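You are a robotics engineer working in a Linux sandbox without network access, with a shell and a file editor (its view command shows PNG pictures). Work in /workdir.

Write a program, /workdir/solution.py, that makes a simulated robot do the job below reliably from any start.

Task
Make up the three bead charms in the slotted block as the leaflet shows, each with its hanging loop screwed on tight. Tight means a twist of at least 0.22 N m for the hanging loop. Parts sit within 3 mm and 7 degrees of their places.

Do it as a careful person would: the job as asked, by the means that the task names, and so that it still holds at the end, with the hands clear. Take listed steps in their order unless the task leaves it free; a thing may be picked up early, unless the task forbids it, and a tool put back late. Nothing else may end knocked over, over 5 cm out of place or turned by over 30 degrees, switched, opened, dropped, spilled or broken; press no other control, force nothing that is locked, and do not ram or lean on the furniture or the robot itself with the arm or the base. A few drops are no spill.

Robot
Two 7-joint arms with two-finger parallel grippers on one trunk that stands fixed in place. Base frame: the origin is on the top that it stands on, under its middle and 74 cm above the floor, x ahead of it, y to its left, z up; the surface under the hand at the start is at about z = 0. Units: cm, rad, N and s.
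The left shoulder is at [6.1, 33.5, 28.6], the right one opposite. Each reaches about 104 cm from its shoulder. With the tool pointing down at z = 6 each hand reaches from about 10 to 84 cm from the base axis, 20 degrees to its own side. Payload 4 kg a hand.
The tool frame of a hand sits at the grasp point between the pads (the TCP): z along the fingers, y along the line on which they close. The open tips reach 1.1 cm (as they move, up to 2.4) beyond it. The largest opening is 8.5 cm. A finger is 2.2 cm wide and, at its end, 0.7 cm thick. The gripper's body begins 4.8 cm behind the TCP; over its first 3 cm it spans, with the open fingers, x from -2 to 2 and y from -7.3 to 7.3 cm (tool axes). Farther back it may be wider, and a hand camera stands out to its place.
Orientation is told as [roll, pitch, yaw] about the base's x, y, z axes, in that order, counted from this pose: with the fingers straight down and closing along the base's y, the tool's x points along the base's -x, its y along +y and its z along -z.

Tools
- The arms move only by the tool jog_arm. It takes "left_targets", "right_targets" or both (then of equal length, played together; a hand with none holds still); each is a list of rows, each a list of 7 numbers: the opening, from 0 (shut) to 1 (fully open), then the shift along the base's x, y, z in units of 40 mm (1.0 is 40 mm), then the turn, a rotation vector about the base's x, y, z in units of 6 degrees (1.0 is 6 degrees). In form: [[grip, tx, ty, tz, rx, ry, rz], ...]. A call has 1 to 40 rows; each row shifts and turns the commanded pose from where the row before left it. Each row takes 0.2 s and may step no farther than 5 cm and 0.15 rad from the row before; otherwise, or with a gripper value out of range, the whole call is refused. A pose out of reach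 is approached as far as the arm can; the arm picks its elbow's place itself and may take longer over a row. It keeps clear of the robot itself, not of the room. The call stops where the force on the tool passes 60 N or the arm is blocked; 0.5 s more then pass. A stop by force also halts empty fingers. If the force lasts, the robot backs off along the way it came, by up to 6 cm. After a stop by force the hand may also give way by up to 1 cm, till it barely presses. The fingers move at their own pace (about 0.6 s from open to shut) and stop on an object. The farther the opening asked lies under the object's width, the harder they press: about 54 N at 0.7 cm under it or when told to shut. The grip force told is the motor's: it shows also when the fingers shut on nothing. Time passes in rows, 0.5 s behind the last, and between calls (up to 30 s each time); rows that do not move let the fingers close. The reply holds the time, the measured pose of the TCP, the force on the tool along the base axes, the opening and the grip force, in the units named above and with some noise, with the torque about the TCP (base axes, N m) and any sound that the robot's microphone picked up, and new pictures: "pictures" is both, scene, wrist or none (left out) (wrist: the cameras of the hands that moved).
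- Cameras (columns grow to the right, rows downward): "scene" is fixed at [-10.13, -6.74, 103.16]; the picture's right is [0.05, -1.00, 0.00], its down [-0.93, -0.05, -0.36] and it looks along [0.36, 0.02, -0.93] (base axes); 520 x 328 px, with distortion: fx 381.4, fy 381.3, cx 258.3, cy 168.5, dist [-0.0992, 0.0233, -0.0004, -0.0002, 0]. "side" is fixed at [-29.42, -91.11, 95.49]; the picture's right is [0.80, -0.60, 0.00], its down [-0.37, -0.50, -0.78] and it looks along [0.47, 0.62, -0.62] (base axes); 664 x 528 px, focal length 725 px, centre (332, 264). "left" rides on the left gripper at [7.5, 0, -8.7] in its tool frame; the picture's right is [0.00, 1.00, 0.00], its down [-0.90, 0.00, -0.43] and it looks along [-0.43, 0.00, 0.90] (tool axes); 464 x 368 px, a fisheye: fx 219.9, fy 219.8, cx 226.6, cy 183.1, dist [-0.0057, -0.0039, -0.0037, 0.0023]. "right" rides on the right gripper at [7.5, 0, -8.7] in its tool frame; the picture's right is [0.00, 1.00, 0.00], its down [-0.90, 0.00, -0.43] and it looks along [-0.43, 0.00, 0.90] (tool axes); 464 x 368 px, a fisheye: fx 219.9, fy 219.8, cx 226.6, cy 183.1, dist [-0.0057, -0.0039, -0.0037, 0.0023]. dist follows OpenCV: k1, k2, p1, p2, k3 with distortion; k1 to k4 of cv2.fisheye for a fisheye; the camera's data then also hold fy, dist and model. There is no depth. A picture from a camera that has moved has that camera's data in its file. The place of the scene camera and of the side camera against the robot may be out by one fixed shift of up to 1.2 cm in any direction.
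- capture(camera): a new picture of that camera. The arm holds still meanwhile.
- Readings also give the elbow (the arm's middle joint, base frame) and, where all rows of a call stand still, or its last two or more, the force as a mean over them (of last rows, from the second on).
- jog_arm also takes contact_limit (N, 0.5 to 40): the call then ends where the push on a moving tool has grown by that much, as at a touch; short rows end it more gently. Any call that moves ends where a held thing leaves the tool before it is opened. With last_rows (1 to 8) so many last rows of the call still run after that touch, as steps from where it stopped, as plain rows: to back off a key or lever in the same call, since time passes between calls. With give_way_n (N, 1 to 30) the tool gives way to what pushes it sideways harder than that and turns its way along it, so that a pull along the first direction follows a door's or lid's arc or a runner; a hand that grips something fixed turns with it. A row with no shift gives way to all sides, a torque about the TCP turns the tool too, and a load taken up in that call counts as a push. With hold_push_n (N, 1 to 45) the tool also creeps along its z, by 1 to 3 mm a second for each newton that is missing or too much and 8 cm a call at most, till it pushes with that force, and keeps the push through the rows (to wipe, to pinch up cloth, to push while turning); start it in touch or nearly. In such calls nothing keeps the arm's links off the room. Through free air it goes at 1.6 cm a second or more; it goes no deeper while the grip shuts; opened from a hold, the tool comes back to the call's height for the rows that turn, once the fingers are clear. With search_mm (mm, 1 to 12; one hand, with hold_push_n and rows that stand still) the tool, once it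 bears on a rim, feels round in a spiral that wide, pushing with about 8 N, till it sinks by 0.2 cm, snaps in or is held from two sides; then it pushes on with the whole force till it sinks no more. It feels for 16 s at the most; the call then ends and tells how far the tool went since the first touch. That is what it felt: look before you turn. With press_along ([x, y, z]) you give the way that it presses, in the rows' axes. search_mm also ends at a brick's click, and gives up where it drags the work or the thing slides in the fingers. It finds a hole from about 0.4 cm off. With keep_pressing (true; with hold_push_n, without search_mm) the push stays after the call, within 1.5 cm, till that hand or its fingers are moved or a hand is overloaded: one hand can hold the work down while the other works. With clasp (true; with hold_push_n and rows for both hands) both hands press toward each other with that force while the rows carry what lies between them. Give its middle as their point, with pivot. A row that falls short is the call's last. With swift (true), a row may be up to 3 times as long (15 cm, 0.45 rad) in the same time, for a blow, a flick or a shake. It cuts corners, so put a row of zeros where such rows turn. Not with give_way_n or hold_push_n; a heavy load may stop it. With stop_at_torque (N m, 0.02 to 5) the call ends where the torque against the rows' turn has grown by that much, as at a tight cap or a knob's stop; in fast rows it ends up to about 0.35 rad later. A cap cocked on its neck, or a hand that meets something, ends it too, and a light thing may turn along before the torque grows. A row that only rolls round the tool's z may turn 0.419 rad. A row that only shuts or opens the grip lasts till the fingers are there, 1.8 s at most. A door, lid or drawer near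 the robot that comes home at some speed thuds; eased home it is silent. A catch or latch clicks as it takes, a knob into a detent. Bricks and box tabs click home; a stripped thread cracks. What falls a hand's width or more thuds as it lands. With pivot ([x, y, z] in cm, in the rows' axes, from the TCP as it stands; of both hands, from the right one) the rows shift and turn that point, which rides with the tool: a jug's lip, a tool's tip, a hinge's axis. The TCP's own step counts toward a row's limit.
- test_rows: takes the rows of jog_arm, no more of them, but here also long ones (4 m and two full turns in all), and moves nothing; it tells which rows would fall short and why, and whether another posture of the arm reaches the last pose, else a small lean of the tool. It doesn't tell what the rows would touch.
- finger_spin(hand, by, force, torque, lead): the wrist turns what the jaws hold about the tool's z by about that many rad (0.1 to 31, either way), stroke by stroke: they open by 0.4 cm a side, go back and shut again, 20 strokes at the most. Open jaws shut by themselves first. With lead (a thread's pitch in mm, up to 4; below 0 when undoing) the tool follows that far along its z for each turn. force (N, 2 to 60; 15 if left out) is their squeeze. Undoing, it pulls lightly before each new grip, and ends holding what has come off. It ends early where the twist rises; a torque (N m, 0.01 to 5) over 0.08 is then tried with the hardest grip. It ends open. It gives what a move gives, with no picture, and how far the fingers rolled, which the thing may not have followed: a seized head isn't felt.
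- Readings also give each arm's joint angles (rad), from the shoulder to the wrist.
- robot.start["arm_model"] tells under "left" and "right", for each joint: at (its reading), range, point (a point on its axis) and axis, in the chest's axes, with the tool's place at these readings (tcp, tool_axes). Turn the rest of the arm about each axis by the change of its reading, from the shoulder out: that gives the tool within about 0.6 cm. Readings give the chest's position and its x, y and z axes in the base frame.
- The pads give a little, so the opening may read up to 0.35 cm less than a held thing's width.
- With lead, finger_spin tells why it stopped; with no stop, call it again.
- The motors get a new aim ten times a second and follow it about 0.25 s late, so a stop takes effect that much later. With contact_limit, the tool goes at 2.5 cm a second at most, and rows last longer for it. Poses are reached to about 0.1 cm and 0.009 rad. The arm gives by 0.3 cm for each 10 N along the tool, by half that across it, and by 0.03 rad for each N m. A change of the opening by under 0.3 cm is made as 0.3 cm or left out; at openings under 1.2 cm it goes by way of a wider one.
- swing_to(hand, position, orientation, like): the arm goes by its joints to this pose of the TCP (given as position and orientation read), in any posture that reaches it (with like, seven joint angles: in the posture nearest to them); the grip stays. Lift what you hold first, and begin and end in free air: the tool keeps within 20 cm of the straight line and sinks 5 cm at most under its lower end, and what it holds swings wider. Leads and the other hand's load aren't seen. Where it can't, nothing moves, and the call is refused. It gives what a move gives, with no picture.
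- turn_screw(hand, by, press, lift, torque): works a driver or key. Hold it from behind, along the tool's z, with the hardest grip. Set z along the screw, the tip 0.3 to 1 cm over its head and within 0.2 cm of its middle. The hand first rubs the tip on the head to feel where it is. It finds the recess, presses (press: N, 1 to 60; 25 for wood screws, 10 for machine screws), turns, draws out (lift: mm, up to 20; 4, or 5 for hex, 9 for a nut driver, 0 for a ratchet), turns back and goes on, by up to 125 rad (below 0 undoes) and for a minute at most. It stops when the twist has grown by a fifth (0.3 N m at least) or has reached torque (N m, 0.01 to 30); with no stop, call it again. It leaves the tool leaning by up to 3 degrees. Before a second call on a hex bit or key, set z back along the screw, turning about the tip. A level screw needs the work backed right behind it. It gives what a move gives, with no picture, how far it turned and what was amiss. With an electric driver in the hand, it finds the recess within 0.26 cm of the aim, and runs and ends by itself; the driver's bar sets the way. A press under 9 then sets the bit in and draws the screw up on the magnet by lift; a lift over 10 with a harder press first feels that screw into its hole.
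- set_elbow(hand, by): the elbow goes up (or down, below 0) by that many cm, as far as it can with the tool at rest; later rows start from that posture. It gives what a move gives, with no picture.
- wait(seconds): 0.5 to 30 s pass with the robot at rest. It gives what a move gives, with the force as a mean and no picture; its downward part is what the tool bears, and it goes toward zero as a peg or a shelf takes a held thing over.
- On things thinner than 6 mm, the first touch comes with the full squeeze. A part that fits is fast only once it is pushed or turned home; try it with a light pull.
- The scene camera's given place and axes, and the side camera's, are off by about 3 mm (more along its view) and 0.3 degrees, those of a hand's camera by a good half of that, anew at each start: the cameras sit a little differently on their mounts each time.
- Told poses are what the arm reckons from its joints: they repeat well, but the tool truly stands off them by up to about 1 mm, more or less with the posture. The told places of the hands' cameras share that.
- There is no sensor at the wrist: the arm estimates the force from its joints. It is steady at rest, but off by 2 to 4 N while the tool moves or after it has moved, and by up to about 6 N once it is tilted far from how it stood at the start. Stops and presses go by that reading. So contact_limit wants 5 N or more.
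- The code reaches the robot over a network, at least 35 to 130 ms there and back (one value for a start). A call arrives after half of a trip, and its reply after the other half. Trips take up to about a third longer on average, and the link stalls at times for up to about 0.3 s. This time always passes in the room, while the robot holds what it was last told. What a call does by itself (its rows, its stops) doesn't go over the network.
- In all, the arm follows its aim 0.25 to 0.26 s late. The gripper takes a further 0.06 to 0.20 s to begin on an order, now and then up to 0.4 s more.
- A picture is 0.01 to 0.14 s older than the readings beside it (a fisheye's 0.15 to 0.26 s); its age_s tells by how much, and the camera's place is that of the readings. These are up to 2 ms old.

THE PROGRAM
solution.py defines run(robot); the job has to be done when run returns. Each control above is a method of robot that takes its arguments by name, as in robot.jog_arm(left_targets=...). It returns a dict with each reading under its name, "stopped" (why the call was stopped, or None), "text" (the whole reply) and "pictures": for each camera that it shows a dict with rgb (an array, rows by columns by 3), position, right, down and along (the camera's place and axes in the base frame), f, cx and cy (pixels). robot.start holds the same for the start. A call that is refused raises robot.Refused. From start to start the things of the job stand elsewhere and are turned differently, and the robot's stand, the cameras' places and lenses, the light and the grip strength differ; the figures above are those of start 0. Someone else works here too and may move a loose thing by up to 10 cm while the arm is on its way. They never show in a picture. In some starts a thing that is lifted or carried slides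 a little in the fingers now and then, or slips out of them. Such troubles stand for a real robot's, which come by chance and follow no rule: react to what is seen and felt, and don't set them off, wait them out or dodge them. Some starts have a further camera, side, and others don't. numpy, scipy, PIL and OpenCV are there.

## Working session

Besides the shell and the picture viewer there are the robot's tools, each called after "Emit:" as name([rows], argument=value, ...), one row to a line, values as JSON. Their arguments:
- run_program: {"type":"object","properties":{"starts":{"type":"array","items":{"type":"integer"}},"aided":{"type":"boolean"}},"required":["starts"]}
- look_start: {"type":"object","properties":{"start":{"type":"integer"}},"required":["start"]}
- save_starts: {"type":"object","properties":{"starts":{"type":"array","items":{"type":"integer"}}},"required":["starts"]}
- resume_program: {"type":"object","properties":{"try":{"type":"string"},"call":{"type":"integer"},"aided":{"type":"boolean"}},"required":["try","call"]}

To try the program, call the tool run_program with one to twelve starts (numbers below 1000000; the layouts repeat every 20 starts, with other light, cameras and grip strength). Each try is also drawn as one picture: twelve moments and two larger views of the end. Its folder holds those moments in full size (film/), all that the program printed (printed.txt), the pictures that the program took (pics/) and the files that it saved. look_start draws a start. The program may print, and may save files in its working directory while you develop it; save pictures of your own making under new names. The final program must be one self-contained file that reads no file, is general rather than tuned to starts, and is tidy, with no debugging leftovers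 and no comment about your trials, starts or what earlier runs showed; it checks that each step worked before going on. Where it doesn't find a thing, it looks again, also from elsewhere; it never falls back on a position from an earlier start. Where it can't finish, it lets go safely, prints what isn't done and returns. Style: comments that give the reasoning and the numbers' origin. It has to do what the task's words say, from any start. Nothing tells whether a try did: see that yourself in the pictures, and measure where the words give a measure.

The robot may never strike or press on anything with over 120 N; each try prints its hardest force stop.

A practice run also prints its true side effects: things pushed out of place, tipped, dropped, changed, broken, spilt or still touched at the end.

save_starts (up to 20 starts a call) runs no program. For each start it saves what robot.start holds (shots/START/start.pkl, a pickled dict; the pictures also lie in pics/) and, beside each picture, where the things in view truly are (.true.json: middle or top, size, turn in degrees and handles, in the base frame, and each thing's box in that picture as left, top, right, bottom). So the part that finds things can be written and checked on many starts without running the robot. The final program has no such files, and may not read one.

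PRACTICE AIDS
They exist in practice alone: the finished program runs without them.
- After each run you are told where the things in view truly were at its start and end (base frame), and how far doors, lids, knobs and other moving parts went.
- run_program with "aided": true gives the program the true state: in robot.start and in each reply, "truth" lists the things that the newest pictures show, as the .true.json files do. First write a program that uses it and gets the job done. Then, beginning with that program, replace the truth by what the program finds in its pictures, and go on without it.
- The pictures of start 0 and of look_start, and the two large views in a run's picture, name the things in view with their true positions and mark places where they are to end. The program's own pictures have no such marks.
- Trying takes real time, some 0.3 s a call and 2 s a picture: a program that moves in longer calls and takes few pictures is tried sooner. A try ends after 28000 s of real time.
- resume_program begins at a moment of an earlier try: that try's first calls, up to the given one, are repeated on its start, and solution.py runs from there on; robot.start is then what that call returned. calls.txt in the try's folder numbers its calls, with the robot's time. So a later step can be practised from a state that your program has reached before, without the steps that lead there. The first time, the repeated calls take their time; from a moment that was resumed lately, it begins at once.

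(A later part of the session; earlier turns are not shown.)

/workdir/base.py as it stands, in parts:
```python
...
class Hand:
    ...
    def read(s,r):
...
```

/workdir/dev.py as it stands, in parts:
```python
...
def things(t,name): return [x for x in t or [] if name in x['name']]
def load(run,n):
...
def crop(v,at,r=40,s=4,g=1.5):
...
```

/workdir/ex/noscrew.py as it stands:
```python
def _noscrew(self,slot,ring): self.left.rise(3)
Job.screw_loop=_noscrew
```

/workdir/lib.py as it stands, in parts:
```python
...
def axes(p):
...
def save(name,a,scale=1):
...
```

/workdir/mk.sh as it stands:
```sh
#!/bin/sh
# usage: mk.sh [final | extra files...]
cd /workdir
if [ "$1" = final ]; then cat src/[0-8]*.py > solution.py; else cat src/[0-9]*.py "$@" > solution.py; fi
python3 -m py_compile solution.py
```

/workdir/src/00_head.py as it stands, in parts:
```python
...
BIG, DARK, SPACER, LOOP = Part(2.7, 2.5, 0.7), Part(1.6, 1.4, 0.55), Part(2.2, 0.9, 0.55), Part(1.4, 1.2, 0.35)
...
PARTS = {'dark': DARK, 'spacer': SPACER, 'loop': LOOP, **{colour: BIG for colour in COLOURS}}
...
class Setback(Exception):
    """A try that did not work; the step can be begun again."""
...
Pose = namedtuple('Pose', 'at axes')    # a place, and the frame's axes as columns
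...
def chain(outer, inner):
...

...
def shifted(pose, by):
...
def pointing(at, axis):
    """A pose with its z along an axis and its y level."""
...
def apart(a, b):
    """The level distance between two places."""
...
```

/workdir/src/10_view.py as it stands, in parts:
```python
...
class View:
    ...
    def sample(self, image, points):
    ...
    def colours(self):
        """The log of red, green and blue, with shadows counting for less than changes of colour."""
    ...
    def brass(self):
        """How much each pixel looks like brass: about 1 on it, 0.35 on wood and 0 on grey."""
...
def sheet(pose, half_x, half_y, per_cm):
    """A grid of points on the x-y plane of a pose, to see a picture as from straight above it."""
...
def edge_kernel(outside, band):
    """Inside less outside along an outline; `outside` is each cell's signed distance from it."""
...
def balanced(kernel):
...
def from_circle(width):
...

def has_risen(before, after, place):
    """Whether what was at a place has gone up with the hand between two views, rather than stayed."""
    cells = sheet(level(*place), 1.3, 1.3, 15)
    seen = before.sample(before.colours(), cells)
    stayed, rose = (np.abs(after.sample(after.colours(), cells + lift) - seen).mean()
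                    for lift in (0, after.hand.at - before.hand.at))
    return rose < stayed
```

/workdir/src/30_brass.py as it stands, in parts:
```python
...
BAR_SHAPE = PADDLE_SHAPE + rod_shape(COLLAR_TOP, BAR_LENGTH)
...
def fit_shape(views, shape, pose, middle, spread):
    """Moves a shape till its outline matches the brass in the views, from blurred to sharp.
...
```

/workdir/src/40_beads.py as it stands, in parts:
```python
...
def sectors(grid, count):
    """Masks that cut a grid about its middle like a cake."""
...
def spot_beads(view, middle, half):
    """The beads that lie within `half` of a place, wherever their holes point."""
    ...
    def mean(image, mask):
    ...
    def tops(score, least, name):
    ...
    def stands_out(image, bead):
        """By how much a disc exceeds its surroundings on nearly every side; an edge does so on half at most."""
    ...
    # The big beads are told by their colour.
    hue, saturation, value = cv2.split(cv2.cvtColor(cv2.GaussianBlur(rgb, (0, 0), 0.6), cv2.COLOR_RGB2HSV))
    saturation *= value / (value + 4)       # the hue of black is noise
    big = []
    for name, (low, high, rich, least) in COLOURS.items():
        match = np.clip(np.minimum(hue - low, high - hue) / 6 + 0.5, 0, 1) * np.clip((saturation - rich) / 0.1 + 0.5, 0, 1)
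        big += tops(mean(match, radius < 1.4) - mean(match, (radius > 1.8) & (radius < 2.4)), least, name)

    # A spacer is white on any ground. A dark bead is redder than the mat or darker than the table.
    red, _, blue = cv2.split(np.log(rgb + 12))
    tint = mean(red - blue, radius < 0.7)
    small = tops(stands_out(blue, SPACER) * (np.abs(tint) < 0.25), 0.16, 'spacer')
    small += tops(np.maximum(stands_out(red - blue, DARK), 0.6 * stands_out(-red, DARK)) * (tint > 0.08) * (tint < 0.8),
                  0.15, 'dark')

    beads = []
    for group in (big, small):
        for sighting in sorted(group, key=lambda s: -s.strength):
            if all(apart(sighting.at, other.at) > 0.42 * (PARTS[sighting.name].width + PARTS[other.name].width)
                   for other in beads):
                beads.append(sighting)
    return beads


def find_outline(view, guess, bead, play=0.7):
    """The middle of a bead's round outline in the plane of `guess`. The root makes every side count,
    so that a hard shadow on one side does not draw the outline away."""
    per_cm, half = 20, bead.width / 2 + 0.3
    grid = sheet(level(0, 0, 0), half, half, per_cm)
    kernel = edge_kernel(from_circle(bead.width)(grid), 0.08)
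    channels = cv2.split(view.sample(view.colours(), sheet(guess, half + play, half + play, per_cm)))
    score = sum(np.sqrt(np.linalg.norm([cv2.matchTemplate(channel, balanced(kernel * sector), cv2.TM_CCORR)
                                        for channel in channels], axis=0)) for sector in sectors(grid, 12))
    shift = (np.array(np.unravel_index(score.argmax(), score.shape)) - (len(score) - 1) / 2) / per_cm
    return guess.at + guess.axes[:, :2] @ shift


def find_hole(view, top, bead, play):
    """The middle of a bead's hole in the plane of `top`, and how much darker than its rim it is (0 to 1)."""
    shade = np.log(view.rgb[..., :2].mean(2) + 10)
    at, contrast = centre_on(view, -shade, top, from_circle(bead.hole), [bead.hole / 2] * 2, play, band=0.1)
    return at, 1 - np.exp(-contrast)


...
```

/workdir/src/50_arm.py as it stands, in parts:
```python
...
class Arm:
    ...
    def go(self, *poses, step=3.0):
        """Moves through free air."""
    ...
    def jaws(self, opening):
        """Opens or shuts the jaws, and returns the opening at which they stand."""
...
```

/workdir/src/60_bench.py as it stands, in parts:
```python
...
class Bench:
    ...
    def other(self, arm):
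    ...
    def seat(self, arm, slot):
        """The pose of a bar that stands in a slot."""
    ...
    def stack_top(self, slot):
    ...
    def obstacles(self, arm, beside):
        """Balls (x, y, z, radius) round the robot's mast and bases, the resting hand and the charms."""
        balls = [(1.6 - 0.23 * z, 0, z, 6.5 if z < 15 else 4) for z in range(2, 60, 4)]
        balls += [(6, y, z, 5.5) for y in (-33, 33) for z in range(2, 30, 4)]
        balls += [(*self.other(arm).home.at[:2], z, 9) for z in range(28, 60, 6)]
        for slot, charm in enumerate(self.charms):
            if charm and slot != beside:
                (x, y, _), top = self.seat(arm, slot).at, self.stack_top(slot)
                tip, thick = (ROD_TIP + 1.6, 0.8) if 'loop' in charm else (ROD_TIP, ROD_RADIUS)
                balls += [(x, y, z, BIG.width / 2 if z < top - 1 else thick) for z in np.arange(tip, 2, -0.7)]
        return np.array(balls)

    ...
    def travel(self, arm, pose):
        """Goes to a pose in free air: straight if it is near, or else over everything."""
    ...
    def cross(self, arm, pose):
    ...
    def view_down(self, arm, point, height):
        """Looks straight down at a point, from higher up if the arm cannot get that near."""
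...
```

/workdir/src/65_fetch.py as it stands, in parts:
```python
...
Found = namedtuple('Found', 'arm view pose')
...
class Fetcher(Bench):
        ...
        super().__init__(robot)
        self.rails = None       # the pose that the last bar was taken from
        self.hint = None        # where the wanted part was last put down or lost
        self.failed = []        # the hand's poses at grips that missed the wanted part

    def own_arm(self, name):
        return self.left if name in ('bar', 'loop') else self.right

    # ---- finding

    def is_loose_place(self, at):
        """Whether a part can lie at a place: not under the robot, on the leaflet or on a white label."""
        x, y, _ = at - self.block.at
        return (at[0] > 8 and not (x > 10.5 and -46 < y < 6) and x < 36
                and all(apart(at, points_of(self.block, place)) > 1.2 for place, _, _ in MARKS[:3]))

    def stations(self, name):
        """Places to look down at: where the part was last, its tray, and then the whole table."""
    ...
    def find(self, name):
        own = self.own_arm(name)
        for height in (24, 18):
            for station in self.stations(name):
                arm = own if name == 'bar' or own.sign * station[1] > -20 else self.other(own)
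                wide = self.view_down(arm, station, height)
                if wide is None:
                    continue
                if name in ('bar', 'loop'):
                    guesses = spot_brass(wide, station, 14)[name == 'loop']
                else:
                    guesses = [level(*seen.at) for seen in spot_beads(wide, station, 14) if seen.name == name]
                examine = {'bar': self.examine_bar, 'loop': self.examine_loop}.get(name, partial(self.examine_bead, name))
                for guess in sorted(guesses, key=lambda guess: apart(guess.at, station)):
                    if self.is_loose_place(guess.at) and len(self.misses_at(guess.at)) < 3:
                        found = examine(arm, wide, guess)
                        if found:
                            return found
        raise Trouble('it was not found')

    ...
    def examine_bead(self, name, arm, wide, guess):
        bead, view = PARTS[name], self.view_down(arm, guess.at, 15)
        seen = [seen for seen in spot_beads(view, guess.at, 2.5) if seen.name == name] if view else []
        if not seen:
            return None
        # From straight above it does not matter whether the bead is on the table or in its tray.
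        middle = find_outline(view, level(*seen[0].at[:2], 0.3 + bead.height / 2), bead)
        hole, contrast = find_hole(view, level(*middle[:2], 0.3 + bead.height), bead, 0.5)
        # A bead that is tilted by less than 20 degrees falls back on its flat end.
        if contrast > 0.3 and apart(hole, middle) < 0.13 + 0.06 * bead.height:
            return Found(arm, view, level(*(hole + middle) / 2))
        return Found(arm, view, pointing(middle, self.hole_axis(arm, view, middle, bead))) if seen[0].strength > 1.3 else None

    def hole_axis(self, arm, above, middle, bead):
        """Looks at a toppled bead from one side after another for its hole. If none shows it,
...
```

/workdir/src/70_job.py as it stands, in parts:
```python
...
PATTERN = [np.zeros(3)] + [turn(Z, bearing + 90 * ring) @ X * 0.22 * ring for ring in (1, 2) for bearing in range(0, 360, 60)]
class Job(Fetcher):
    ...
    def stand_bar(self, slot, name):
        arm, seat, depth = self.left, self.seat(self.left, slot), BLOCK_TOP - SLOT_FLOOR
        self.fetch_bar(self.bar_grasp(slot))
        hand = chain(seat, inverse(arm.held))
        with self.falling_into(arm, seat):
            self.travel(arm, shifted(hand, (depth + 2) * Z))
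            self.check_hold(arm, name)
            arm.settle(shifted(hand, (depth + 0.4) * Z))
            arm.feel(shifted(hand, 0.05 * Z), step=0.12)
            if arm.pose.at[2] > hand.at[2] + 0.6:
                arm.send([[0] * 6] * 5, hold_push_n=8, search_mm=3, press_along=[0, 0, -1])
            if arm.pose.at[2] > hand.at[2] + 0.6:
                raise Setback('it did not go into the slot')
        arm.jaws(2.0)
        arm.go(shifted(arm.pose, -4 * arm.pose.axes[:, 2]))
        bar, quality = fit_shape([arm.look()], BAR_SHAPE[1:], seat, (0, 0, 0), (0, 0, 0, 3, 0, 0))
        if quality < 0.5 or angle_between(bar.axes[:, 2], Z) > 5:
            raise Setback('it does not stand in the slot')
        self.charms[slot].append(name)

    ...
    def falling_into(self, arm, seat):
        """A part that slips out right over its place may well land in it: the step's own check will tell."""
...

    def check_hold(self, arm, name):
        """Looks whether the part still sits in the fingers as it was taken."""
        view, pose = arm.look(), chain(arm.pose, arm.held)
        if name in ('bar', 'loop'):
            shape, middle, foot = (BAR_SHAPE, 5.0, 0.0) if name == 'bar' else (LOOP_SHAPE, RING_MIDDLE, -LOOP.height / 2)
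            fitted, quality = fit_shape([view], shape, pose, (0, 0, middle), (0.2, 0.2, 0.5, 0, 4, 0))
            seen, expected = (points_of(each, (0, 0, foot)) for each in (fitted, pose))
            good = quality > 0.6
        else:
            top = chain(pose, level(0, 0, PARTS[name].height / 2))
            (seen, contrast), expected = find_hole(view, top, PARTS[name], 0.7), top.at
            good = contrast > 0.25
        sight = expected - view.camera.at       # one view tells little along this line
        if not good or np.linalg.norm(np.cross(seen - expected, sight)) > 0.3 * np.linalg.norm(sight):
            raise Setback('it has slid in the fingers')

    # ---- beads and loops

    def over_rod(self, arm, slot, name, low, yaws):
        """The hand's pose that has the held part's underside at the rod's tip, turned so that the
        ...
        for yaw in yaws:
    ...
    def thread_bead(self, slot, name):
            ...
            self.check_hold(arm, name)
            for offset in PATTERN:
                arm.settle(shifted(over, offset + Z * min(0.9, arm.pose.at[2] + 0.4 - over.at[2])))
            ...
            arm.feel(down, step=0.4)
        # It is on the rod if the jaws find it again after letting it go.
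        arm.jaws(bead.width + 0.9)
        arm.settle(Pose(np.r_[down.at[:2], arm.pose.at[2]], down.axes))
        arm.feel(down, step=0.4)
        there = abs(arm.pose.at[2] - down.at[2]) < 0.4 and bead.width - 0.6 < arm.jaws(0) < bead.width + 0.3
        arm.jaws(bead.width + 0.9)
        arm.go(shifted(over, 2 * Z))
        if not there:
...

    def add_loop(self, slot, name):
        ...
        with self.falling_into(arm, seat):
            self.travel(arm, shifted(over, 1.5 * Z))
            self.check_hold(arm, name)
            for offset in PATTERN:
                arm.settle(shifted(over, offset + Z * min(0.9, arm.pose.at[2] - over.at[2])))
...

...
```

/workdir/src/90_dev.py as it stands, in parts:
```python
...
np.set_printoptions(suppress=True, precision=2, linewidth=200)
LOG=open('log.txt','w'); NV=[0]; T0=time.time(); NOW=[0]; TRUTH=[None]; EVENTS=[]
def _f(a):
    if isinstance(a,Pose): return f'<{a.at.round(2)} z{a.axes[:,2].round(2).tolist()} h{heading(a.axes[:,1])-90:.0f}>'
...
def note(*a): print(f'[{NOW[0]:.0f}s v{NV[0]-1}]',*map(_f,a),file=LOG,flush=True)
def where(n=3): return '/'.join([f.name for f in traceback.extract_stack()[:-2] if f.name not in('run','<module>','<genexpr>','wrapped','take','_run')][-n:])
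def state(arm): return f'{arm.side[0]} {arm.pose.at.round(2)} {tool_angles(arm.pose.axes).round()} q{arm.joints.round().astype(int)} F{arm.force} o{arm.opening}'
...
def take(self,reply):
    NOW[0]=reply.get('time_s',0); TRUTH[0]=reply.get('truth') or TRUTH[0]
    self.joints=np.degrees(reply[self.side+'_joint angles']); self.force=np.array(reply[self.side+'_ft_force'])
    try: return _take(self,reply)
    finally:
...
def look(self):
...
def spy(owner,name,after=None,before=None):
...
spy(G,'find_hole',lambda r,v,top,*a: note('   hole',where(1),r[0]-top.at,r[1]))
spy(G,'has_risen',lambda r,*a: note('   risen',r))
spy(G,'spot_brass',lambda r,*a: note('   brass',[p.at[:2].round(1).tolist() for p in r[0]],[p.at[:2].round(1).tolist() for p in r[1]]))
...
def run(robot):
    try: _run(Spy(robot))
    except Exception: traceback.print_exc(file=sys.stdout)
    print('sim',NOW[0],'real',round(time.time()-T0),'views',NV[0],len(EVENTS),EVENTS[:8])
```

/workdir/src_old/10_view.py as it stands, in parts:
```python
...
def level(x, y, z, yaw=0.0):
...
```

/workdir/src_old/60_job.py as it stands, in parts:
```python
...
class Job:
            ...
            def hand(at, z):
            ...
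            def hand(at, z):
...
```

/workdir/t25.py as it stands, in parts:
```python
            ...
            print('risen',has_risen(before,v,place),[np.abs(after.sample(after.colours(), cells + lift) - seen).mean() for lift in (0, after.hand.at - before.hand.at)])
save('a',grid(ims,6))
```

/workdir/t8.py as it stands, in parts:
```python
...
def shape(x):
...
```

```bash
cd /workdir; grep -h -B7 "leant" runs/025_start*/log.txt | grep -v "beads \[\|hole " | cut -c1-250; echo; grep -h "swung\|REFUSED" runs/025_start3/log.txt | awk '{split($0,a,"q\\["); split(a[2],b," "); if ($3=="SWING" || b[3]>30 || b[3]<-30) print}' | cut -c1-200
```

```text
[3224s v396] found dark <[44.25 19.38  1.  ] z[0.45, -0.43, 0.78] h-44> true-est [ -6.45 -11.88   3.5 ] tilt 0 yaw -142.0
[3239s v396]    ! fetch/feel/send l [44.68 19.11  2.84] [140.   0.   0.] q[ 19  39   0 113   0  28  20] F[-1.3 -1.   2.5] o3.21 stopped in row 13 (left hand): CONTACT
[3240s v396]    ! fetch/feel/send l [44.67 19.1   2.84] [140.   0.   0.] q[ 19  39   0 113   0  28  20] F[-1.2 -0.2 -0.2] o3.21 stopped in row 2 (left hand): CONTACT
[3244s v396]    shut fetch/lift 1.08
[3245s v396] lifted l [44.64 19.11  7.09] [140.   0.  -0.] q[ 19  33   0 112   0  35  20] F[-0.1 -1.1 -3.3] o1.08 held <[-0.47  0.    1.73] z[0.62, 0.04, -0.79] h-176> true-est [ -6.49 -11.91  -0.86] tilt 0 yaw -142.0
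[3245s v396] !!! Setback add_part/thread_bead/fetch it has to be put down upright and within reach
[3249s v396]    ! travel/cross/swing l [21.05  7.59 19.96] [120.  -0.   0.] q[ 56   7  -3 122   0  52   1] F[-1.7 -0.2 -3. ] o1.05 the left upper arm leant on something, up to 7 N

[2949s v354]    swung r [ 29.72 -28.68  20.  ] [120.   0.   0.] q[-34   1 -44 128   1  51 -71] F[0.2 1.  2.2] o2.52
[3619s v442]    SWING REFUSED [22.7 22.5 20. ] [  0. -20. -30.] it found no way there; nothing moved
[3625s v442]    swung r [22.64 22.56 19.95] [-30. -20.   0.] q[ 59  69 -84  56  81 113  38] F[0.1 1.  2.3] o3.21
[4172s v492]    SWING REFUSED [21.  -5.4 20. ] [   0.    0. -120.] it found no way there; nothing moved
[4176s v492]    swung r [21.05 -5.36 19.97] [-120.    0.   -0.] q[ 124   41  101  120  138  -75 -126] F[2.2 2.6 1.1] o2.64
[4181s v493]    SWING REFUSED [24.7 -1.2 20. ] [  0.  27. -90.] it found no way there; nothing moved
[4183s v493]    swung r [24.68 -1.32 19.98] [-90.  27.  -0.] q[108  12  75 133 125 -42 -83] F[0.  0.8 2. ] o2.64
[4217s v496]    SWING REFUSED [21.  -5.4 20. ] [   0.    0. -120.] it found no way there; nothing moved
[4219s v496]    swung r [20.95 -5.45 19.91] [-120.   -0.   -0.] q[ 125   28   89  120  148  -63 -141] F[2.8 3.  1.8] o2.64
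[4223s v497]    SWING REFUSED [24.7 -3.  20. ] [   0.   21. -150.] it found no way there; nothing moved
[4224s v497]    swung r [24.72 -3.04 19.97] [-150.   21.    0.] q[ 139   38  106  131  131  -48 -156] F[-1.1  1.1  1.2] o2.64
[5744s v600]    swung l [21.46 14.5  20.  ] [135.   0.   0.] q[ 19   0 -31 129   0  51  -5] F[ 0.2  0.6 -0.8] o2.49
```

```bash
cd /workdir; cat > ed.py <<'E'
def sub(f,a,b,n=1):
    p='/workdir/src/'+f; s=open(p).read()
    assert s.count(a)>=1,('missing',f,a[:60]); assert n==0 or s.count(a)==n,('count',s.count(a),a[:60])
    open(p,'w').write(s.replace(a,b))
def between(f,a,b,new):
    p='/workdir/src/'+f; s=open(p).read(); i=s.index(a); j=s.index(b,i) if b else len(s)
    open(p,'w').write(s[:i]+new+s[j:])
E
python3 - <<'E'
from ed import *
between('40_beads.py','    # A spacer is white','    beads = []','''    # A spacer is white on any ground. A dark bead is redder than the mat or darker than the table,
    # and a redder brown than wood or brass.
    red, green, blue = cv2.split(np.log(rgb + 12))
    tint, yellow = mean(red - blue, radius < 0.7), mean(green - blue, radius < 0.7)
    brown = (tint > 0.08) & (tint < 0.8) & (yellow < 0.58 * tint)
    small = tops(stands_out(blue, SPACER) * (np.abs(tint) < 0.25), 0.16, 'spacer')
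    small += tops(np.maximum(stands_out(red - blue, DARK), 0.6 * stands_out(-red, DARK)) * brown, 0.15, 'dark')

''')
between('40_beads.py','def find_outline','def find_hole','''def find_outline(view, guess, bead, play=0.7):
    """The middle of a bead's round outline in the plane of `guess`, and the contrast along its faintest
    stretch but one. The root makes every side count, so that a hard shadow does not draw it away."""
    per_cm, half = 20, bead.width / 2 + 0.3
    grid = sheet(level(0, 0, 0), half, half, per_cm)
    kernel = edge_kernel(from_circle(bead.width)(grid), 0.08)
    channels = cv2.split(view.sample(view.colours(), sheet(guess, half + play, half + play, per_cm)))
    edges = np.array([np.linalg.norm([cv2.matchTemplate(channel, balanced(kernel * sector), cv2.TM_CCORR)
                                      for channel in channels], axis=0) for sector in sectors(grid, 12)])
    i, j = np.unravel_index(np.sqrt(edges).sum(0).argmax(), edges.shape[1:])
    shift = (np.array([i, j]) - (edges.shape[1] - 1) / 2) / per_cm
    return guess.at + guess.axes[:, :2] @ shift, np.sort(edges[:, i, j])[1]


''')
sub('65_fetch.py','''        middle = find_outline(view, level(*seen[0].at[:2], 0.3 + bead.height / 2), bead)
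''','''        middle, roundness = find_outline(view, level(*seen[0].at[:2], 0.3 + bead.height / 2), bead)
''')
sub('65_fetch.py','''        return Found(arm, view, pointing(middle, self.hole_axis(arm, view, middle, bead))) if seen[0].strength > 1.3 else None
''','''        # Corners and strips of wood have gaps in their outline.
        return Found(arm, view, pointing(middle, self.hole_axis(arm, view, middle, bead))) if roundness > 0.07 else None
''')
sub('65_fetch.py','''        own = self.own_arm(name)
        for height in (24, 18):
            for station in self.stations(name):
                arm = own if name == 'bar' or own.sign * station[1] > -20 else self.other(own)
                wide = self.view_down(arm, station, height)
''','''        for height in (24, 18):
            for station in self.stations(name):
                wide = self.view_down(self.arm_for(name, station), station, height)
''')
sub('65_fetch.py',"found = examine(arm, wide, guess)","found = examine(self.arm_for(name, guess.at), wide, guess)")
sub('65_fetch.py','''    # ---- finding
''','''    def arm_for(self, name, place):
        """The part's own arm, unless that would have to reach over to the other arm's base."""
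        own = self.own_arm(name)
        return own if name == 'bar' or own.sign * place[1] > -12 else self.other(own)

    # ---- finding
''')
sub('60_bench.py',"for y in (-33, 33) for z in range(2, 30, 4)]\n","for y in (-33, 33) for z in range(2, 30, 4)]\n        balls += [(*self.other(arm).shoulder[:2], z, 9) for z in range(30, 60, 5)]\n")
sub('60_bench.py',"the robot's mast and bases, the resting hand","the robot's mast and bases, the resting arm")
between('10_view.py','def has_risen',None,'''def change(before, after, place, half, shift=0.0):
    """How much the colours about a place differ between two views, with the place shifted in the second."""
    cells = sheet(level(*place), half, half, 15)
    return np.abs(after.sample(after.colours(), cells + shift) - before.sample(before.colours(), cells)).mean()


def has_risen(before, after, place):
    """Whether what was at a place has gone up with the hand between two views, rather than stayed."""
    return change(before, after, place, 1.3, after.hand.at - before.hand.at) < change(before, after, place, 1.3)


''')
sub('70_job.py',"if quality < 0.5 or angle_between","if quality < 0.1 or angle_between")
between('70_job.py','    def check_hold','    # ---- beads and loops','''    def check_hold(self, arm, name):
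        """Looks whether a bar or bead still sits in the fingers as it was taken. Returns the view."""
        view, pose = arm.look(), chain(arm.pose, arm.held)
        if name == 'bar':
            fitted, quality = fit_shape([view], BAR_SHAPE, pose, (0, 0, 5), (0.2, 0.2, 0.5, 0, 4, 0))
            seen, expected, good = fitted.at, pose.at, quality > 0.6
        else:
            top = chain(pose, level(0, 0, PARTS[name].height / 2))
            seen, contrast = find_hole(view, top, PARTS[name], 0.7)
            expected, good = top.at, contrast > 0.25
        sight = expected - view.camera.at       # one view tells little along this line
        if not good or np.linalg.norm(np.cross(seen - expected, sight)) > 0.3 * np.linalg.norm(sight):
            raise Setback('it has slid in the fingers')
        return view

''')
between('70_job.py',"""        with self.falling_into(arm, seat):
            self.travel(arm, shifted(over, 2 * Z))""","""            for offset in PATTERN:""","""        # From a little beyond the rod, the camera sees the bead's place past the hand.
        beyond = shifted(over, 2 * Z - 2.5 * over.axes[:, 0] * (1, 1, 0))
        self.travel(arm, beyond)
        before = self.check_hold(arm, name)
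        with self.falling_into(arm, seat):
""")
between('70_job.py',"        # It is on the rod if the jaws","        self.charms[slot].append(name)","""        arm.jaws(bead.width + 0.9)
        arm.go(shifted(over, 2 * Z), beyond)
        place = np.r_[seat.at[:2], self.stack_top(slot) + bead.height / 2]
        if change(before, arm.look(), place, 0.35 * bead.width) < 0.06:
            raise Setback('it is not on the rod')
""")
sub('70_job.py',"""            self.travel(arm, shifted(over, 1.5 * Z))
            self.check_hold(arm, name)
""","""            self.travel(arm, shifted(over, 1.5 * Z))
""")
sub('90_dev.py',"spy(G,'has_risen',lambda r,*a: note('   risen',r))","spy(G,'change',lambda r,*a: note('   change',where(1),f'{r:.3f}'))\nspy(G,'find_outline',lambda r,*a: note('   round',r[1]))")
sub('90_dev.py',"('run','<module>',","('run','<module>','_run_code','_run_module_as_main','add_part',")
sub('90_dev.py',"len(EVENTS),EVENTS[:8])","len(EVENTS),[e[:70] for e in EVENTS[:5]])")
E
cat > t29.py <<'E'
from dev import *
import re,os,collections
out=collections.defaultdict(list)
for d in sorted(glob.glob('runs/02[1-5]_*')):
    run=os.path.basename(d)
    for f in sorted(glob.glob(d+'/v*.pkl')):
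        p=pickle.load(open(f,'rb')); cam=chain(Pose(*p['hand']),Pose(*p['mount'])).at
        if 'view_down' not in p['who'] or not p['block'] or p['open']<1.9 or 'free_spot' in p['who']: continue
        v=load(run,int(f[-7:-4]))
        if cam[2]>21:
            if run<'025' or int(f[-7:-4])%3==0:
                S_=spot_beads(v,cam*(1,1,0),14); D=[s for s in S_ if s.name=='dark']
                T=[t for t in things(v.truth,'dark') if t['centre'][2]<3 and np.abs(t['centre']-cam)[:2].max()<9]
                out['wide'].append((len(T),sum(any(apart(t['centre'],s.at)<1 for s in D) for t in T),sum(not any(apart(t['centre'],s.at)<1 for t in things(v.truth,'dark')) for s in D)))
            continue
        for s in spot_beads(v,cam*(1,1,0),2.5):
            true=any(apart(t['centre'],s.at)<.9 and t['centre'][2]<3 for t in things(v.truth,s.name if s.name in('dark','spacer') else 'confetti'))
            b=PARTS[s.name]; mid,r=find_outline(v,level(*s.at[:2],.3+b.height/2),b); h,c=find_hole(v,level(*mid[:2],.3+b.height),b,.5)
            out[s.name,true].append((r,c if apart(h,mid)<.13+.06*b.height else 0,s.strength))
W=np.array(out.pop('wide')); print('wide views',len(W),'true,found,false',W.sum(0))
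for k in sorted(out):
    A=np.array(out[k]); print(k,len(A),'round',np.percentile(A[:,0],[0,10,90,100]),'hole',np.percentile(A[:,1],[0,10,90,100]),'pass',((A[:,0]>.07)|(A[:,1]>.3)).sum())
E
python3 t29.py
```

```text
wide views 234 true,found,false [ 37  35 463]
('blue', False) 4 round [0.01 0.01 0.02 0.02] hole [0. 0. 0. 0.] pass 0
('blue', True) 6 round [0.15 0.16 0.22 0.25] hole [0.53 0.54 0.62 0.65] pass 6
('dark', False) 146 round [0.01 0.01 0.06 0.14] hole [0. 0. 0. 0.] pass 10
('dark', True) 26 round [0.14 0.16 0.26 0.3 ] hole [0.56 0.58 0.77 0.78] pass 26
('orange', False) 1 round [0.45 0.45 0.45 0.45] hole [0.43 0.43 0.43 0.43] pass 1
('orange', True) 24 round [0.42 0.43 0.5  0.51] hole [0.39 0.4  0.55 0.59] pass 24
('pink', False) 1 round [0.2 0.2 0.2 0.2] hole [0. 0. 0. 0.] pass 1
('pink', True) 14 round [0.15 0.18 0.32 0.33] hole [0.   0.   0.72 0.73] pass 14
('purple', False) 37 round [0.01 0.01 0.03 0.06] hole [0.   0.   0.   0.47] pass 2
('purple', True) 6 round [0.17 0.18 0.29 0.29] hole [0.41 0.44 0.63 0.66] pass 6
('spacer', False) 58 round [0.   0.02 0.04 0.17] hole [0. 0. 0. 0.] pass 1
('spacer', True) 33 round [0.24 0.26 0.37 0.39] hole [0.66 0.68 0.81 0.83] pass 33
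('teal', False) 1 round [0.01 0.01 0.01 0.01] hole [0. 0. 0. 0.] pass 0
('teal', True) 5 round [0.15 0.15 0.28 0.29] hole [0.   0.15 0.52 0.55] pass 5
('yellow', True) 13 round [0.37 0.39 0.46 0.47] hole [0.42 0.45 0.74 0.75] pass 13
```

```bash
cd /workdir; python3 - <<'E'
from ed import *
sub('65_fetch.py','''        hole, contrast = find_hole(view, level(*middle[:2], 0.3 + bead.height), bead, 0.5)
''','''        if roundness < 0.1:     # beads give 0.14 or more; corners, strips and shadows have gaps in their outline
            return None
        hole, contrast = find_hole(view, level(*middle[:2], 0.3 + bead.height), bead, 0.5)
''')
sub('65_fetch.py','''        # Corners and strips of wood have gaps in their outline.
''','')
sub('65_fetch.py',' if roundness > 0.07 else None','')
s=open('t29.py').read()
s=s.replace("        if cam[2]>21:\n            if run<'025' or int(f[-7:-4])%3==0:","        if cam[2]>21:\n            if 0:").replace("            out[s.name,true]","            if r>.075 and not true: im=crop(v,mid,32,3); cv2.putText(im,f'{s.name} {r:.2f} {s.strength:.1f}',(2,12),0,.45,(255,255,0),1); ims.append(im)\n            out[s.name,true]").replace("out=coll","ims=[]; out=coll")
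s=s[:s.index("W=np")]+"save('a',grid(ims,6))\n"
open('t30.py','w').write(s)
E
python3 t30.py; ./mk.sh ex/noscrew.py
```

```text
(no output)
```

View /workdir/v/a.png

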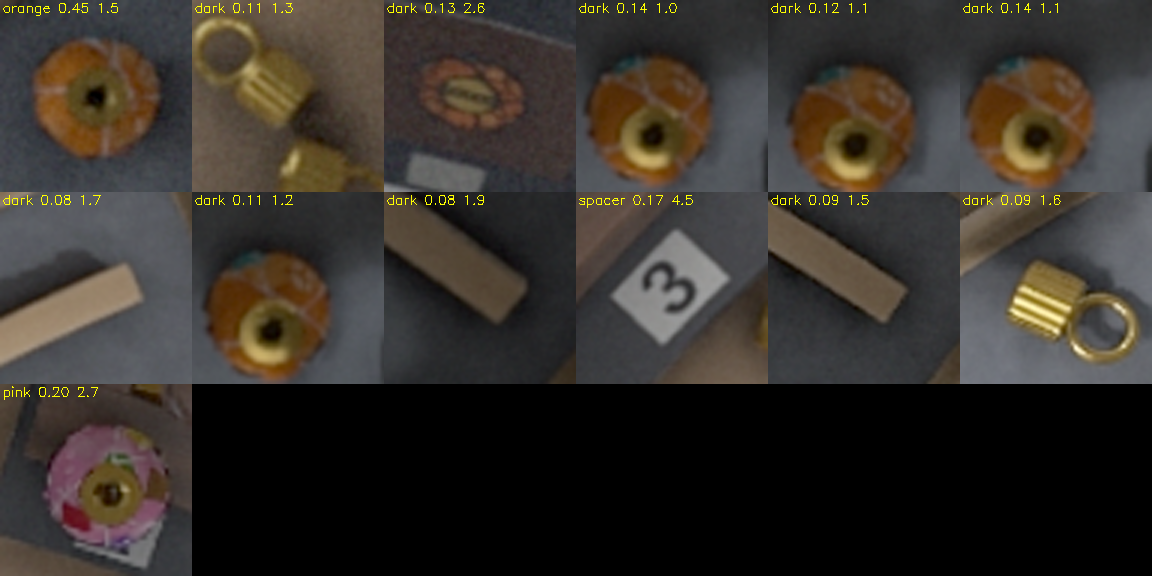

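```bash
cd /workdir; python3 - <<'E'
from ed import *
sub('65_fetch.py','''        seen = [seen for seen in spot_beads(view, guess.at, 2.5) if seen.name == name] if view else []
        if not seen:
            return None
''','''        seen = [seen for seen in spot_beads(view, guess.at, 2.5) if seen.name == name] if view else []
        # From this near a dark bead has a strength of 1.7 or more; a shadow on other things gets to 1.3.
        if not seen or not self.is_loose_place(seen[0].at) or (name == 'dark' and seen[0].strength < 1.35):
            return None
''')
sub('90_dev.py',"    self.joints=np.degrees","    if NOW[0]>LIMIT[0]: LIMIT[0]=1e9; raise RuntimeError('dev time cap')\n    self.joints=np.degrees")
sub('90_dev.py',"EVENTS=[]\n","EVENTS=[]; LIMIT=[3600]\n")
sub('90_dev.py',"traceback.print_exc(file=sys.stdout)","traceback.print_exc(file=LOG); LOG.flush(); print(traceback.format_exc()[-300:])")
E
echo "LIMIT[0]=1700" >> ex/noscrew.py; ./mk.sh ex/noscrew.py
```

```text
(no output)
```

Emit:
run_program(starts=[0,1,3,6,8,10], aided=true)

```text
start 0: the program ran to its end; ended at 1213 s after 771 calls; force stops 0; side effects: none; picture: runs/026_start0/film.png
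truly, at the start (base frame, cm): charm bar middle [32.0, 32.3, 2.2], turned -89.0 degrees; dark wooden bead middle [26.7, -22.6, 1.2], turned 160.0 degrees; confetti bead middle [21.2, -17.8, 1.8], turned -180.0 degrees; spacer disc middle [32.2, -27.4, 1.0], turned -160.0 degrees; confetti bead middle [21.2, -32.2, 1.8], turned -140.0 degrees; charm bar middle [32.0, 26.4, 2.2], turned -89.0 degrees; dark wooden bead middle [21.2, -27.4, 1.2], turned -150.0 degrees; confetti bead middle [32.2, -22.6, 1.8], turned -130.0 degrees; spacer disc middle [26.7, -17.8, 1.0], turned -110.0 degrees; confetti bead middle [26.7, -32.2, 1.8], turned -90.0 degrees; charm bar middle [32.1, 20.6, 2.2], turned -89.0 degrees; dark wooden bead middle [32.2, -32.2, 1.2], turned -100.0 degrees; confetti bead middle [26.7, -27.4, 1.8], turned -80.0 degrees; spacer disc middle [21.2, -22.6, 1.0], turned -60.0 degrees; confetti bead middle [32.2, -17.8, 1.8], turned -40.0 degrees; hanging loop middle [23.3, 32.1, 1.9], turned -64.0 degrees
truly, at the end (base frame, cm): charm bar middle [27.7, 1.1, 6.3], turned -90.0 degrees; dark wooden bead middle [27.8, 7.6, 4.5], turned -175.0 degrees; confetti bead middle [27.8, 7.6, 6.4], turned -152.0 degrees; spacer disc middle [27.7, -5.4, 8.1], turned -60.0 degrees; confetti bead middle [27.7, 7.6, 9.8], turned -40.0 degrees; charm bar middle [27.7, 7.5, 6.3], turned -90.0 degrees; dark wooden bead middle [27.7, 1.0, 4.5], turned -117.0 degrees; confetti bead middle [27.6, 1.0, 6.4], turned -118.0 degrees; spacer disc middle [27.6, 1.0, 8.1], turned -91.0 degrees; confetti bead middle [27.6, 1.0, 9.8], turned -107.0 degrees; charm bar middle [27.7, -5.4, 6.3], turned -90.0 degrees; dark wooden bead middle [27.7, -5.5, 4.5], turned -142.0 degrees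; confetti bead middle [27.7, -5.4, 6.4], turned -40.0 degrees; spacer disc middle [27.7, 7.6, 8.1], turned -30.0 degrees; confetti bead middle [27.7, -5.4, 9.8], turned -73.0 degrees; hanging loop middle [27.7, 1.0, 13.0], turned -89.0 degrees
sim 1213.3 real 1408 views 90 1 ['479s Setback pink1: the jaws did not get it']

start 1: the program ran to its end; ended at 1170 s after 745 calls; force stops 0; side effects: none; picture: runs/026_start1/film.png
truly, at the start (base frame, cm): charm bar middle [34.7, 21.4, 2.2], turned -85.0 degrees; dark wooden bead middle [31.7, -32.6, 1.2], turned 160.0 degrees; confetti bead middle [26.2, -27.8, 1.8], turned -180.0 degrees; spacer disc middle [37.2, -37.4, 1.0], turned -160.0 degrees; confetti bead middle [26.2, -42.2, 1.8], turned -140.0 degrees; charm bar middle [35.2, 15.6, 2.2], turned -85.0 degrees; dark wooden bead middle [26.2, -37.4, 1.2], turned -150.0 degrees; confetti bead middle [37.2, -32.6, 1.8], turned -130.0 degrees; spacer disc middle [31.7, -27.8, 1.0], turned -110.0 degrees; confetti bead middle [31.7, -42.2, 1.8], turned -90.0 degrees; charm bar middle [35.7, 9.7, 2.2], turned -85.0 degrees; dark wooden bead middle [37.2, -42.2, 1.2], turned -100.0 degrees; confetti bead middle [31.7, -37.4, 1.8], turned -80.0 degrees; spacer disc middle [26.2, -32.6, 1.0], turned -60.0 degrees; confetti bead middle [37.2, -27.8, 1.8], turned -40.0 degrees; hanging loop middle [26.1, 20.6, 1.9], turned -60.0 degrees
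truly, at the end (base frame, cm): charm bar middle [32.7, -9.1, 6.3], turned -89.0 degrees; dark wooden bead middle [32.7, -2.5, 4.5], turned -90.0 degrees; confetti bead middle [32.7, -2.5, 6.4], turned -70.0 degrees; spacer disc middle [32.6, -15.6, 8.1], turned -67.0 degrees; confetti bead middle [32.7, -2.5, 9.8], turned 4.0 degrees; charm bar middle [32.6, -2.5, 6.3], turned -90.0 degrees; dark wooden bead middle [44.1, -1.9, 0.8], turned 71.0 degrees; confetti bead middle [32.6, -9.1, 5.1], turned -30.0 degrees; spacer disc middle [32.7, -9.1, 6.8], turned -13.0 degrees; confetti bead middle [32.7, -9.1, 8.5], turned 5.0 degrees; charm bar middle [32.7, -15.6, 6.3], turned -91.0 degrees; dark wooden bead middle [32.7, -15.6, 4.5], turned -14.0 degrees; confetti bead middle [32.6, -15.6, 6.4], turned 31.0 degrees; spacer disc middle [32.6, -2.5, 8.1], turned -10.0 degrees; confetti bead middle [32.6, -15.6, 9.8], turned 60.0 degrees; hanging loop middle [32.7, -9.1, 13.0], turned -90.0 degrees
sim 1169.6 real 1386 views 87 1 ['222s the left tool went since the first touch: [-0.26, 0.06, -1.81] | ']

start 3: the program ran to its end; ended at 1211 s after 845 calls; force stops 0; side effects: none; picture: runs/026_start3/film.png
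truly, at the start (base frame, cm): charm bar middle [39.4, 32.9, 2.2], turned -90.0 degrees; dark wooden bead middle [36.7, -22.6, 1.2], turned 160.0 degrees; confetti bead middle [31.2, -17.8, 1.8], turned -180.0 degrees; spacer disc middle [42.2, -27.4, 1.0], turned -160.0 degrees; confetti bead middle [30.9, -40.3, 1.3], turned 60.0 degrees; charm bar middle [39.4, 27.0, 2.2], turned -90.0 degrees; dark wooden bead middle [31.2, -27.4, 1.2], turned -150.0 degrees; confetti bead middle [42.2, -22.6, 1.8], turned -130.0 degrees; spacer disc middle [36.7, -17.8, 1.0], turned -110.0 degrees; confetti bead middle [36.7, -32.2, 1.8], turned -90.0 degrees; charm bar middle [39.4, 21.2, 2.2], turned -90.0 degrees; dark wooden bead middle [42.2, -32.2, 1.2], turned -100.0 degrees; confetti bead middle [36.7, -27.4, 1.8], turned -80.0 degrees; spacer disc middle [31.2, -22.6, 1.0], turned -60.0 degrees; confetti bead middle [42.2, -17.8, 1.8], turned -40.0 degrees; hanging loop middle [30.7, 32.8, 1.9], turned -65.0 degrees
truly, at the end (base frame, cm): charm bar middle [37.8, 1.0, 6.3], turned -90.0 degrees; dark wooden bead middle [37.6, 7.6, 4.5], turned -139.0 degrees; confetti bead middle [37.7, 7.6, 6.4], turned -180.0 degrees; spacer disc middle [37.7, -5.5, 8.1], turned 97.0 degrees; confetti bead middle [37.7, 7.6, 9.8], turned 128.0 degrees; charm bar middle [37.7, 7.6, 6.3], turned -89.0 degrees; dark wooden bead middle [37.7, 1.1, 4.5], turned -124.0 degrees; confetti bead middle [37.8, 1.0, 6.4], turned 129.0 degrees; spacer disc middle [37.8, 1.1, 8.1], turned -9.0 degrees; confetti bead middle [37.7, 1.0, 9.8], turned 11.0 degrees; charm bar middle [37.7, -5.4, 6.3], turned -90.0 degrees; dark wooden bead middle [37.8, -5.5, 4.5], turned -29.0 degrees; confetti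 bead middle [37.7, -5.5, 6.4], turned -52.0 degrees; spacer disc middle [37.7, 7.6, 8.1], turned -25.0 degrees; confetti bead middle [37.7, -5.5, 9.8], turned -35.0 degrees; hanging loop middle [37.8, 0.9, 13.0], turned -90.0 degrees
sim 1210.6 real 1421 views 104 2 ['900s Setback orange3: it has to be put down upright and within reach', '952s Setback orange3: it has to be put down upright and within reach']

start 6: the program ran to its end; ended at 1084 s after 737 calls; force stops 0; side effects: none; picture: runs/026_start6/film.png
truly, at the start (base frame, cm): charm bar middle [36.3, 23.7, 2.2], turned -93.0 degrees; dark wooden bead middle [31.7, -32.6, 1.2], turned 160.0 degrees; confetti bead middle [26.2, -27.8, 1.8], turned -180.0 degrees; spacer disc middle [37.2, -37.4, 1.0], turned -160.0 degrees; confetti bead middle [26.2, -42.2, 1.8], turned -140.0 degrees; charm bar middle [35.9, 17.8, 2.2], turned -93.0 degrees; dark wooden bead middle [26.2, -37.4, 1.2], turned -150.0 degrees; confetti bead middle [37.2, -32.6, 1.8], turned -130.0 degrees; spacer disc middle [31.7, -27.8, 1.0], turned -110.0 degrees; confetti bead middle [31.7, -42.2, 1.8], turned -90.0 degrees; charm bar middle [35.6, 12.0, 2.2], turned -93.0 degrees; dark wooden bead middle [37.2, -42.2, 1.2], turned -100.0 degrees; confetti bead middle [31.7, -37.4, 1.8], turned -80.0 degrees; spacer disc middle [26.2, -32.6, 1.0], turned -60.0 degrees; confetti bead middle [37.2, -27.8, 1.8], turned -40.0 degrees; hanging loop middle [27.6, 24.1, 1.9], turned -68.0 degrees
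truly, at the end (base frame, cm): charm bar middle [32.7, -15.4, 6.3], turned -90.0 degrees; dark wooden bead middle [32.7, -2.5, 4.5], turned -107.0 degrees; confetti bead middle [32.7, -2.6, 6.4], turned 176.0 degrees; spacer disc middle [32.7, -15.4, 8.1], turned -69.0 degrees; confetti bead middle [32.7, -2.5, 9.8], turned -48.0 degrees; charm bar middle [32.7, -2.5, 6.3], turned -89.0 degrees; dark wooden bead middle [32.8, -9.1, 4.5], turned -95.0 degrees; confetti bead middle [32.8, -8.9, 6.4], turned 130.0 degrees; spacer disc middle [32.7, -9.0, 8.1], turned -20.0 degrees; confetti bead middle [32.8, -9.0, 9.8], turned 0.0 degrees; dark wooden bead middle [32.7, -15.5, 4.5], turned -13.0 degrees; confetti bead middle [32.8, -15.4, 6.4], turned 30.0 degrees; spacer disc middle [32.7, -2.5, 8.1], turned -3.0 degrees; confetti bead middle [32.7, -15.4, 9.8], turned -91.0 degrees; hanging loop middle [32.7, -15.5, 13.0], turned -91.0 degrees; hanging loop middle [32.7, -2.6, 13.0], turned -90.0 degrees
sim 1084.0 real 1285 views 87 0 []

start 8: the program ran to its end; ended at 1702 s after 927 calls; force stops 0; side effects: none; picture: runs/026_start8/film.png
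truly, at the start (base frame, cm): charm bar middle [29.7, 40.6, 2.2], turned -91.0 degrees; dark wooden bead middle [27.6, -12.5, 1.2], turned 148.0 degrees; confetti bead middle [23.2, -6.6, 1.8], turned 168.0 degrees; spacer disc middle [31.9, -18.4, 1.0], turned -172.0 degrees; confetti bead middle [20.2, -20.7, 1.8], turned -152.0 degrees; charm bar middle [29.6, 34.8, 2.2], turned -91.0 degrees; dark wooden bead middle [21.2, -26.7, 0.7], turned 131.0 degrees; confetti bead middle [33.0, -13.7, 1.8], turned -142.0 degrees; spacer disc middle [28.6, -7.8, 1.0], turned -122.0 degrees; confetti bead middle [25.5, -21.9, 1.8], turned -102.0 degrees; charm bar middle [29.5, 28.9, 2.2], turned -91.0 degrees; dark wooden bead middle [30.9, -23.0, 1.2], turned -112.0 degrees; confetti bead middle [26.6, -17.2, 1.8], turned -92.0 degrees; spacer disc middle [22.2, -11.3, 1.0], turned -72.0 degrees; confetti bead middle [34.0, -9.0, 1.8], turned -52.0 degrees; hanging loop middle [21.0, 40.7, 1.9], turned -66.0 degrees
truly, at the end (base frame, cm): charm bar middle [27.7, 11.1, 6.3], turned -90.0 degrees; dark wooden bead middle [14.9, 7.0, 0.7], turned -180.0 degrees; confetti bead middle [23.2, -6.6, 1.8], turned 168.0 degrees; spacer disc middle [31.9, -18.4, 1.0], turned -172.0 degrees; confetti bead middle [20.2, -20.7, 1.8], turned -152.0 degrees; charm bar middle [27.7, 4.6, 6.3], turned -90.0 degrees; dark wooden bead middle [21.2, -26.7, 0.7], turned 131.0 degrees; confetti bead middle [33.0, -13.7, 1.8], turned -142.0 degrees; spacer disc middle [28.6, -7.8, 1.0], turned -122.0 degrees; confetti bead middle [25.5, -21.9, 1.8], turned -102.0 degrees; charm bar middle [29.2, 30.6, 2.2], turned -73.0 degrees; dark wooden bead middle [27.8, 11.0, 4.5], turned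 -81.0 degrees; confetti bead middle [26.6, -17.2, 1.8], turned -92.0 degrees; spacer disc middle [22.2, -11.3, 1.0], turned -72.0 degrees; confetti bead middle [34.0, -9.0, 1.8], turned -52.0 degrees; hanging loop middle [21.0, 40.7, 1.9], turned -66.0 degrees
                      ^^^^^^^^^^^^^^^^^^^^^^^^^^^^^^^^^^^^^^^^^^^^^^^^^^^^^^^^^^^^^^^
  File "solution.py", line 1427, in take
    if NOW[0]>LIMIT[0]: LIMIT[0]=1e9; raise RuntimeError('dev time cap')
                                      ^^^^^^^^^^^^^^^^^^^^^^^^^^^^^^^^^^
RuntimeError: dev time cap

sim 1702.5 real 1466 views 182 7 ['119s Setback bar1: it lies out of reach', '144s Setback bar1: it lies out of reach', '161s Setback bar1: it lies out of reach', '576s Trouble bar1: it was not found', '684s Setback bar3: it has to be laid on the rails']

start 10: the program ran to its end; ended at 1090 s after 742 calls; force stops 0; side effects: none; picture: runs/026_start10/film.png
truly, at the start (base frame, cm): charm bar middle [35.4, 22.1, 2.2], turned -88.0 degrees; dark wooden bead middle [31.7, -32.6, 1.2], turned 160.0 degrees; confetti bead middle [26.2, -27.8, 1.8], turned -180.0 degrees; spacer disc middle [37.2, -37.4, 1.0], turned -160.0 degrees; confetti bead middle [26.2, -42.2, 1.8], turned -140.0 degrees; charm bar middle [35.5, 16.2, 2.2], turned -88.0 degrees; dark wooden bead middle [26.2, -37.4, 1.2], turned -150.0 degrees; confetti bead middle [37.2, -32.6, 1.8], turned -130.0 degrees; spacer disc middle [31.7, -27.8, 1.0], turned -110.0 degrees; confetti bead middle [31.7, -42.2, 1.8], turned -90.0 degrees; charm bar middle [35.7, 10.4, 2.2], turned -88.0 degrees; dark wooden bead middle [37.2, -42.2, 1.2], turned -100.0 degrees; confetti bead middle [31.7, -37.4, 1.8], turned -80.0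 degrees; spacer disc middle [26.2, -32.6, 1.0], turned -60.0 degrees; confetti bead middle [37.2, -27.8, 1.8], turned -40.0 degrees; hanging loop middle [26.7, 21.8, 1.9], turned -63.0 degrees
truly, at the end (base frame, cm): charm bar middle [32.7, -8.9, 6.3], turned -90.0 degrees; dark wooden bead middle [32.6, -2.5, 4.5], turned -124.0 degrees; confetti bead middle [32.7, -2.5, 6.4], turned -160.0 degrees; spacer disc middle [32.6, -15.5, 8.1], turned -71.0 degrees; confetti bead middle [32.6, -2.5, 9.8], turned -20.0 degrees; charm bar middle [32.7, -2.5, 6.3], turned -90.0 degrees; dark wooden bead middle [32.7, -9.0, 4.5], turned -101.0 degrees; confetti bead middle [32.6, -8.9, 6.4], turned -80.0 degrees; spacer disc middle [32.6, -8.9, 8.1], turned -109.0 degrees; confetti bead middle [32.6, -8.9, 9.8], turned 3.0 degrees; charm bar middle [32.7, -15.5, 6.3], turned -90.0 degrees; dark wooden bead middle [32.8, -15.4, 4.5], turned -15.0 degrees; confetti bead middle [32.6, -15.5, 6.4], turned 0.0 degrees; spacer disc middle [32.7, -2.5, 8.1], turned -9.0 degrees; confetti bead middle [32.6, -15.5, 9.8], turned -81.0 degrees; hanging loop middle [32.7, -9.0, 13.0], turned -90.0 degrees
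sim 1089.6 real 1298 views 87 0 []
```

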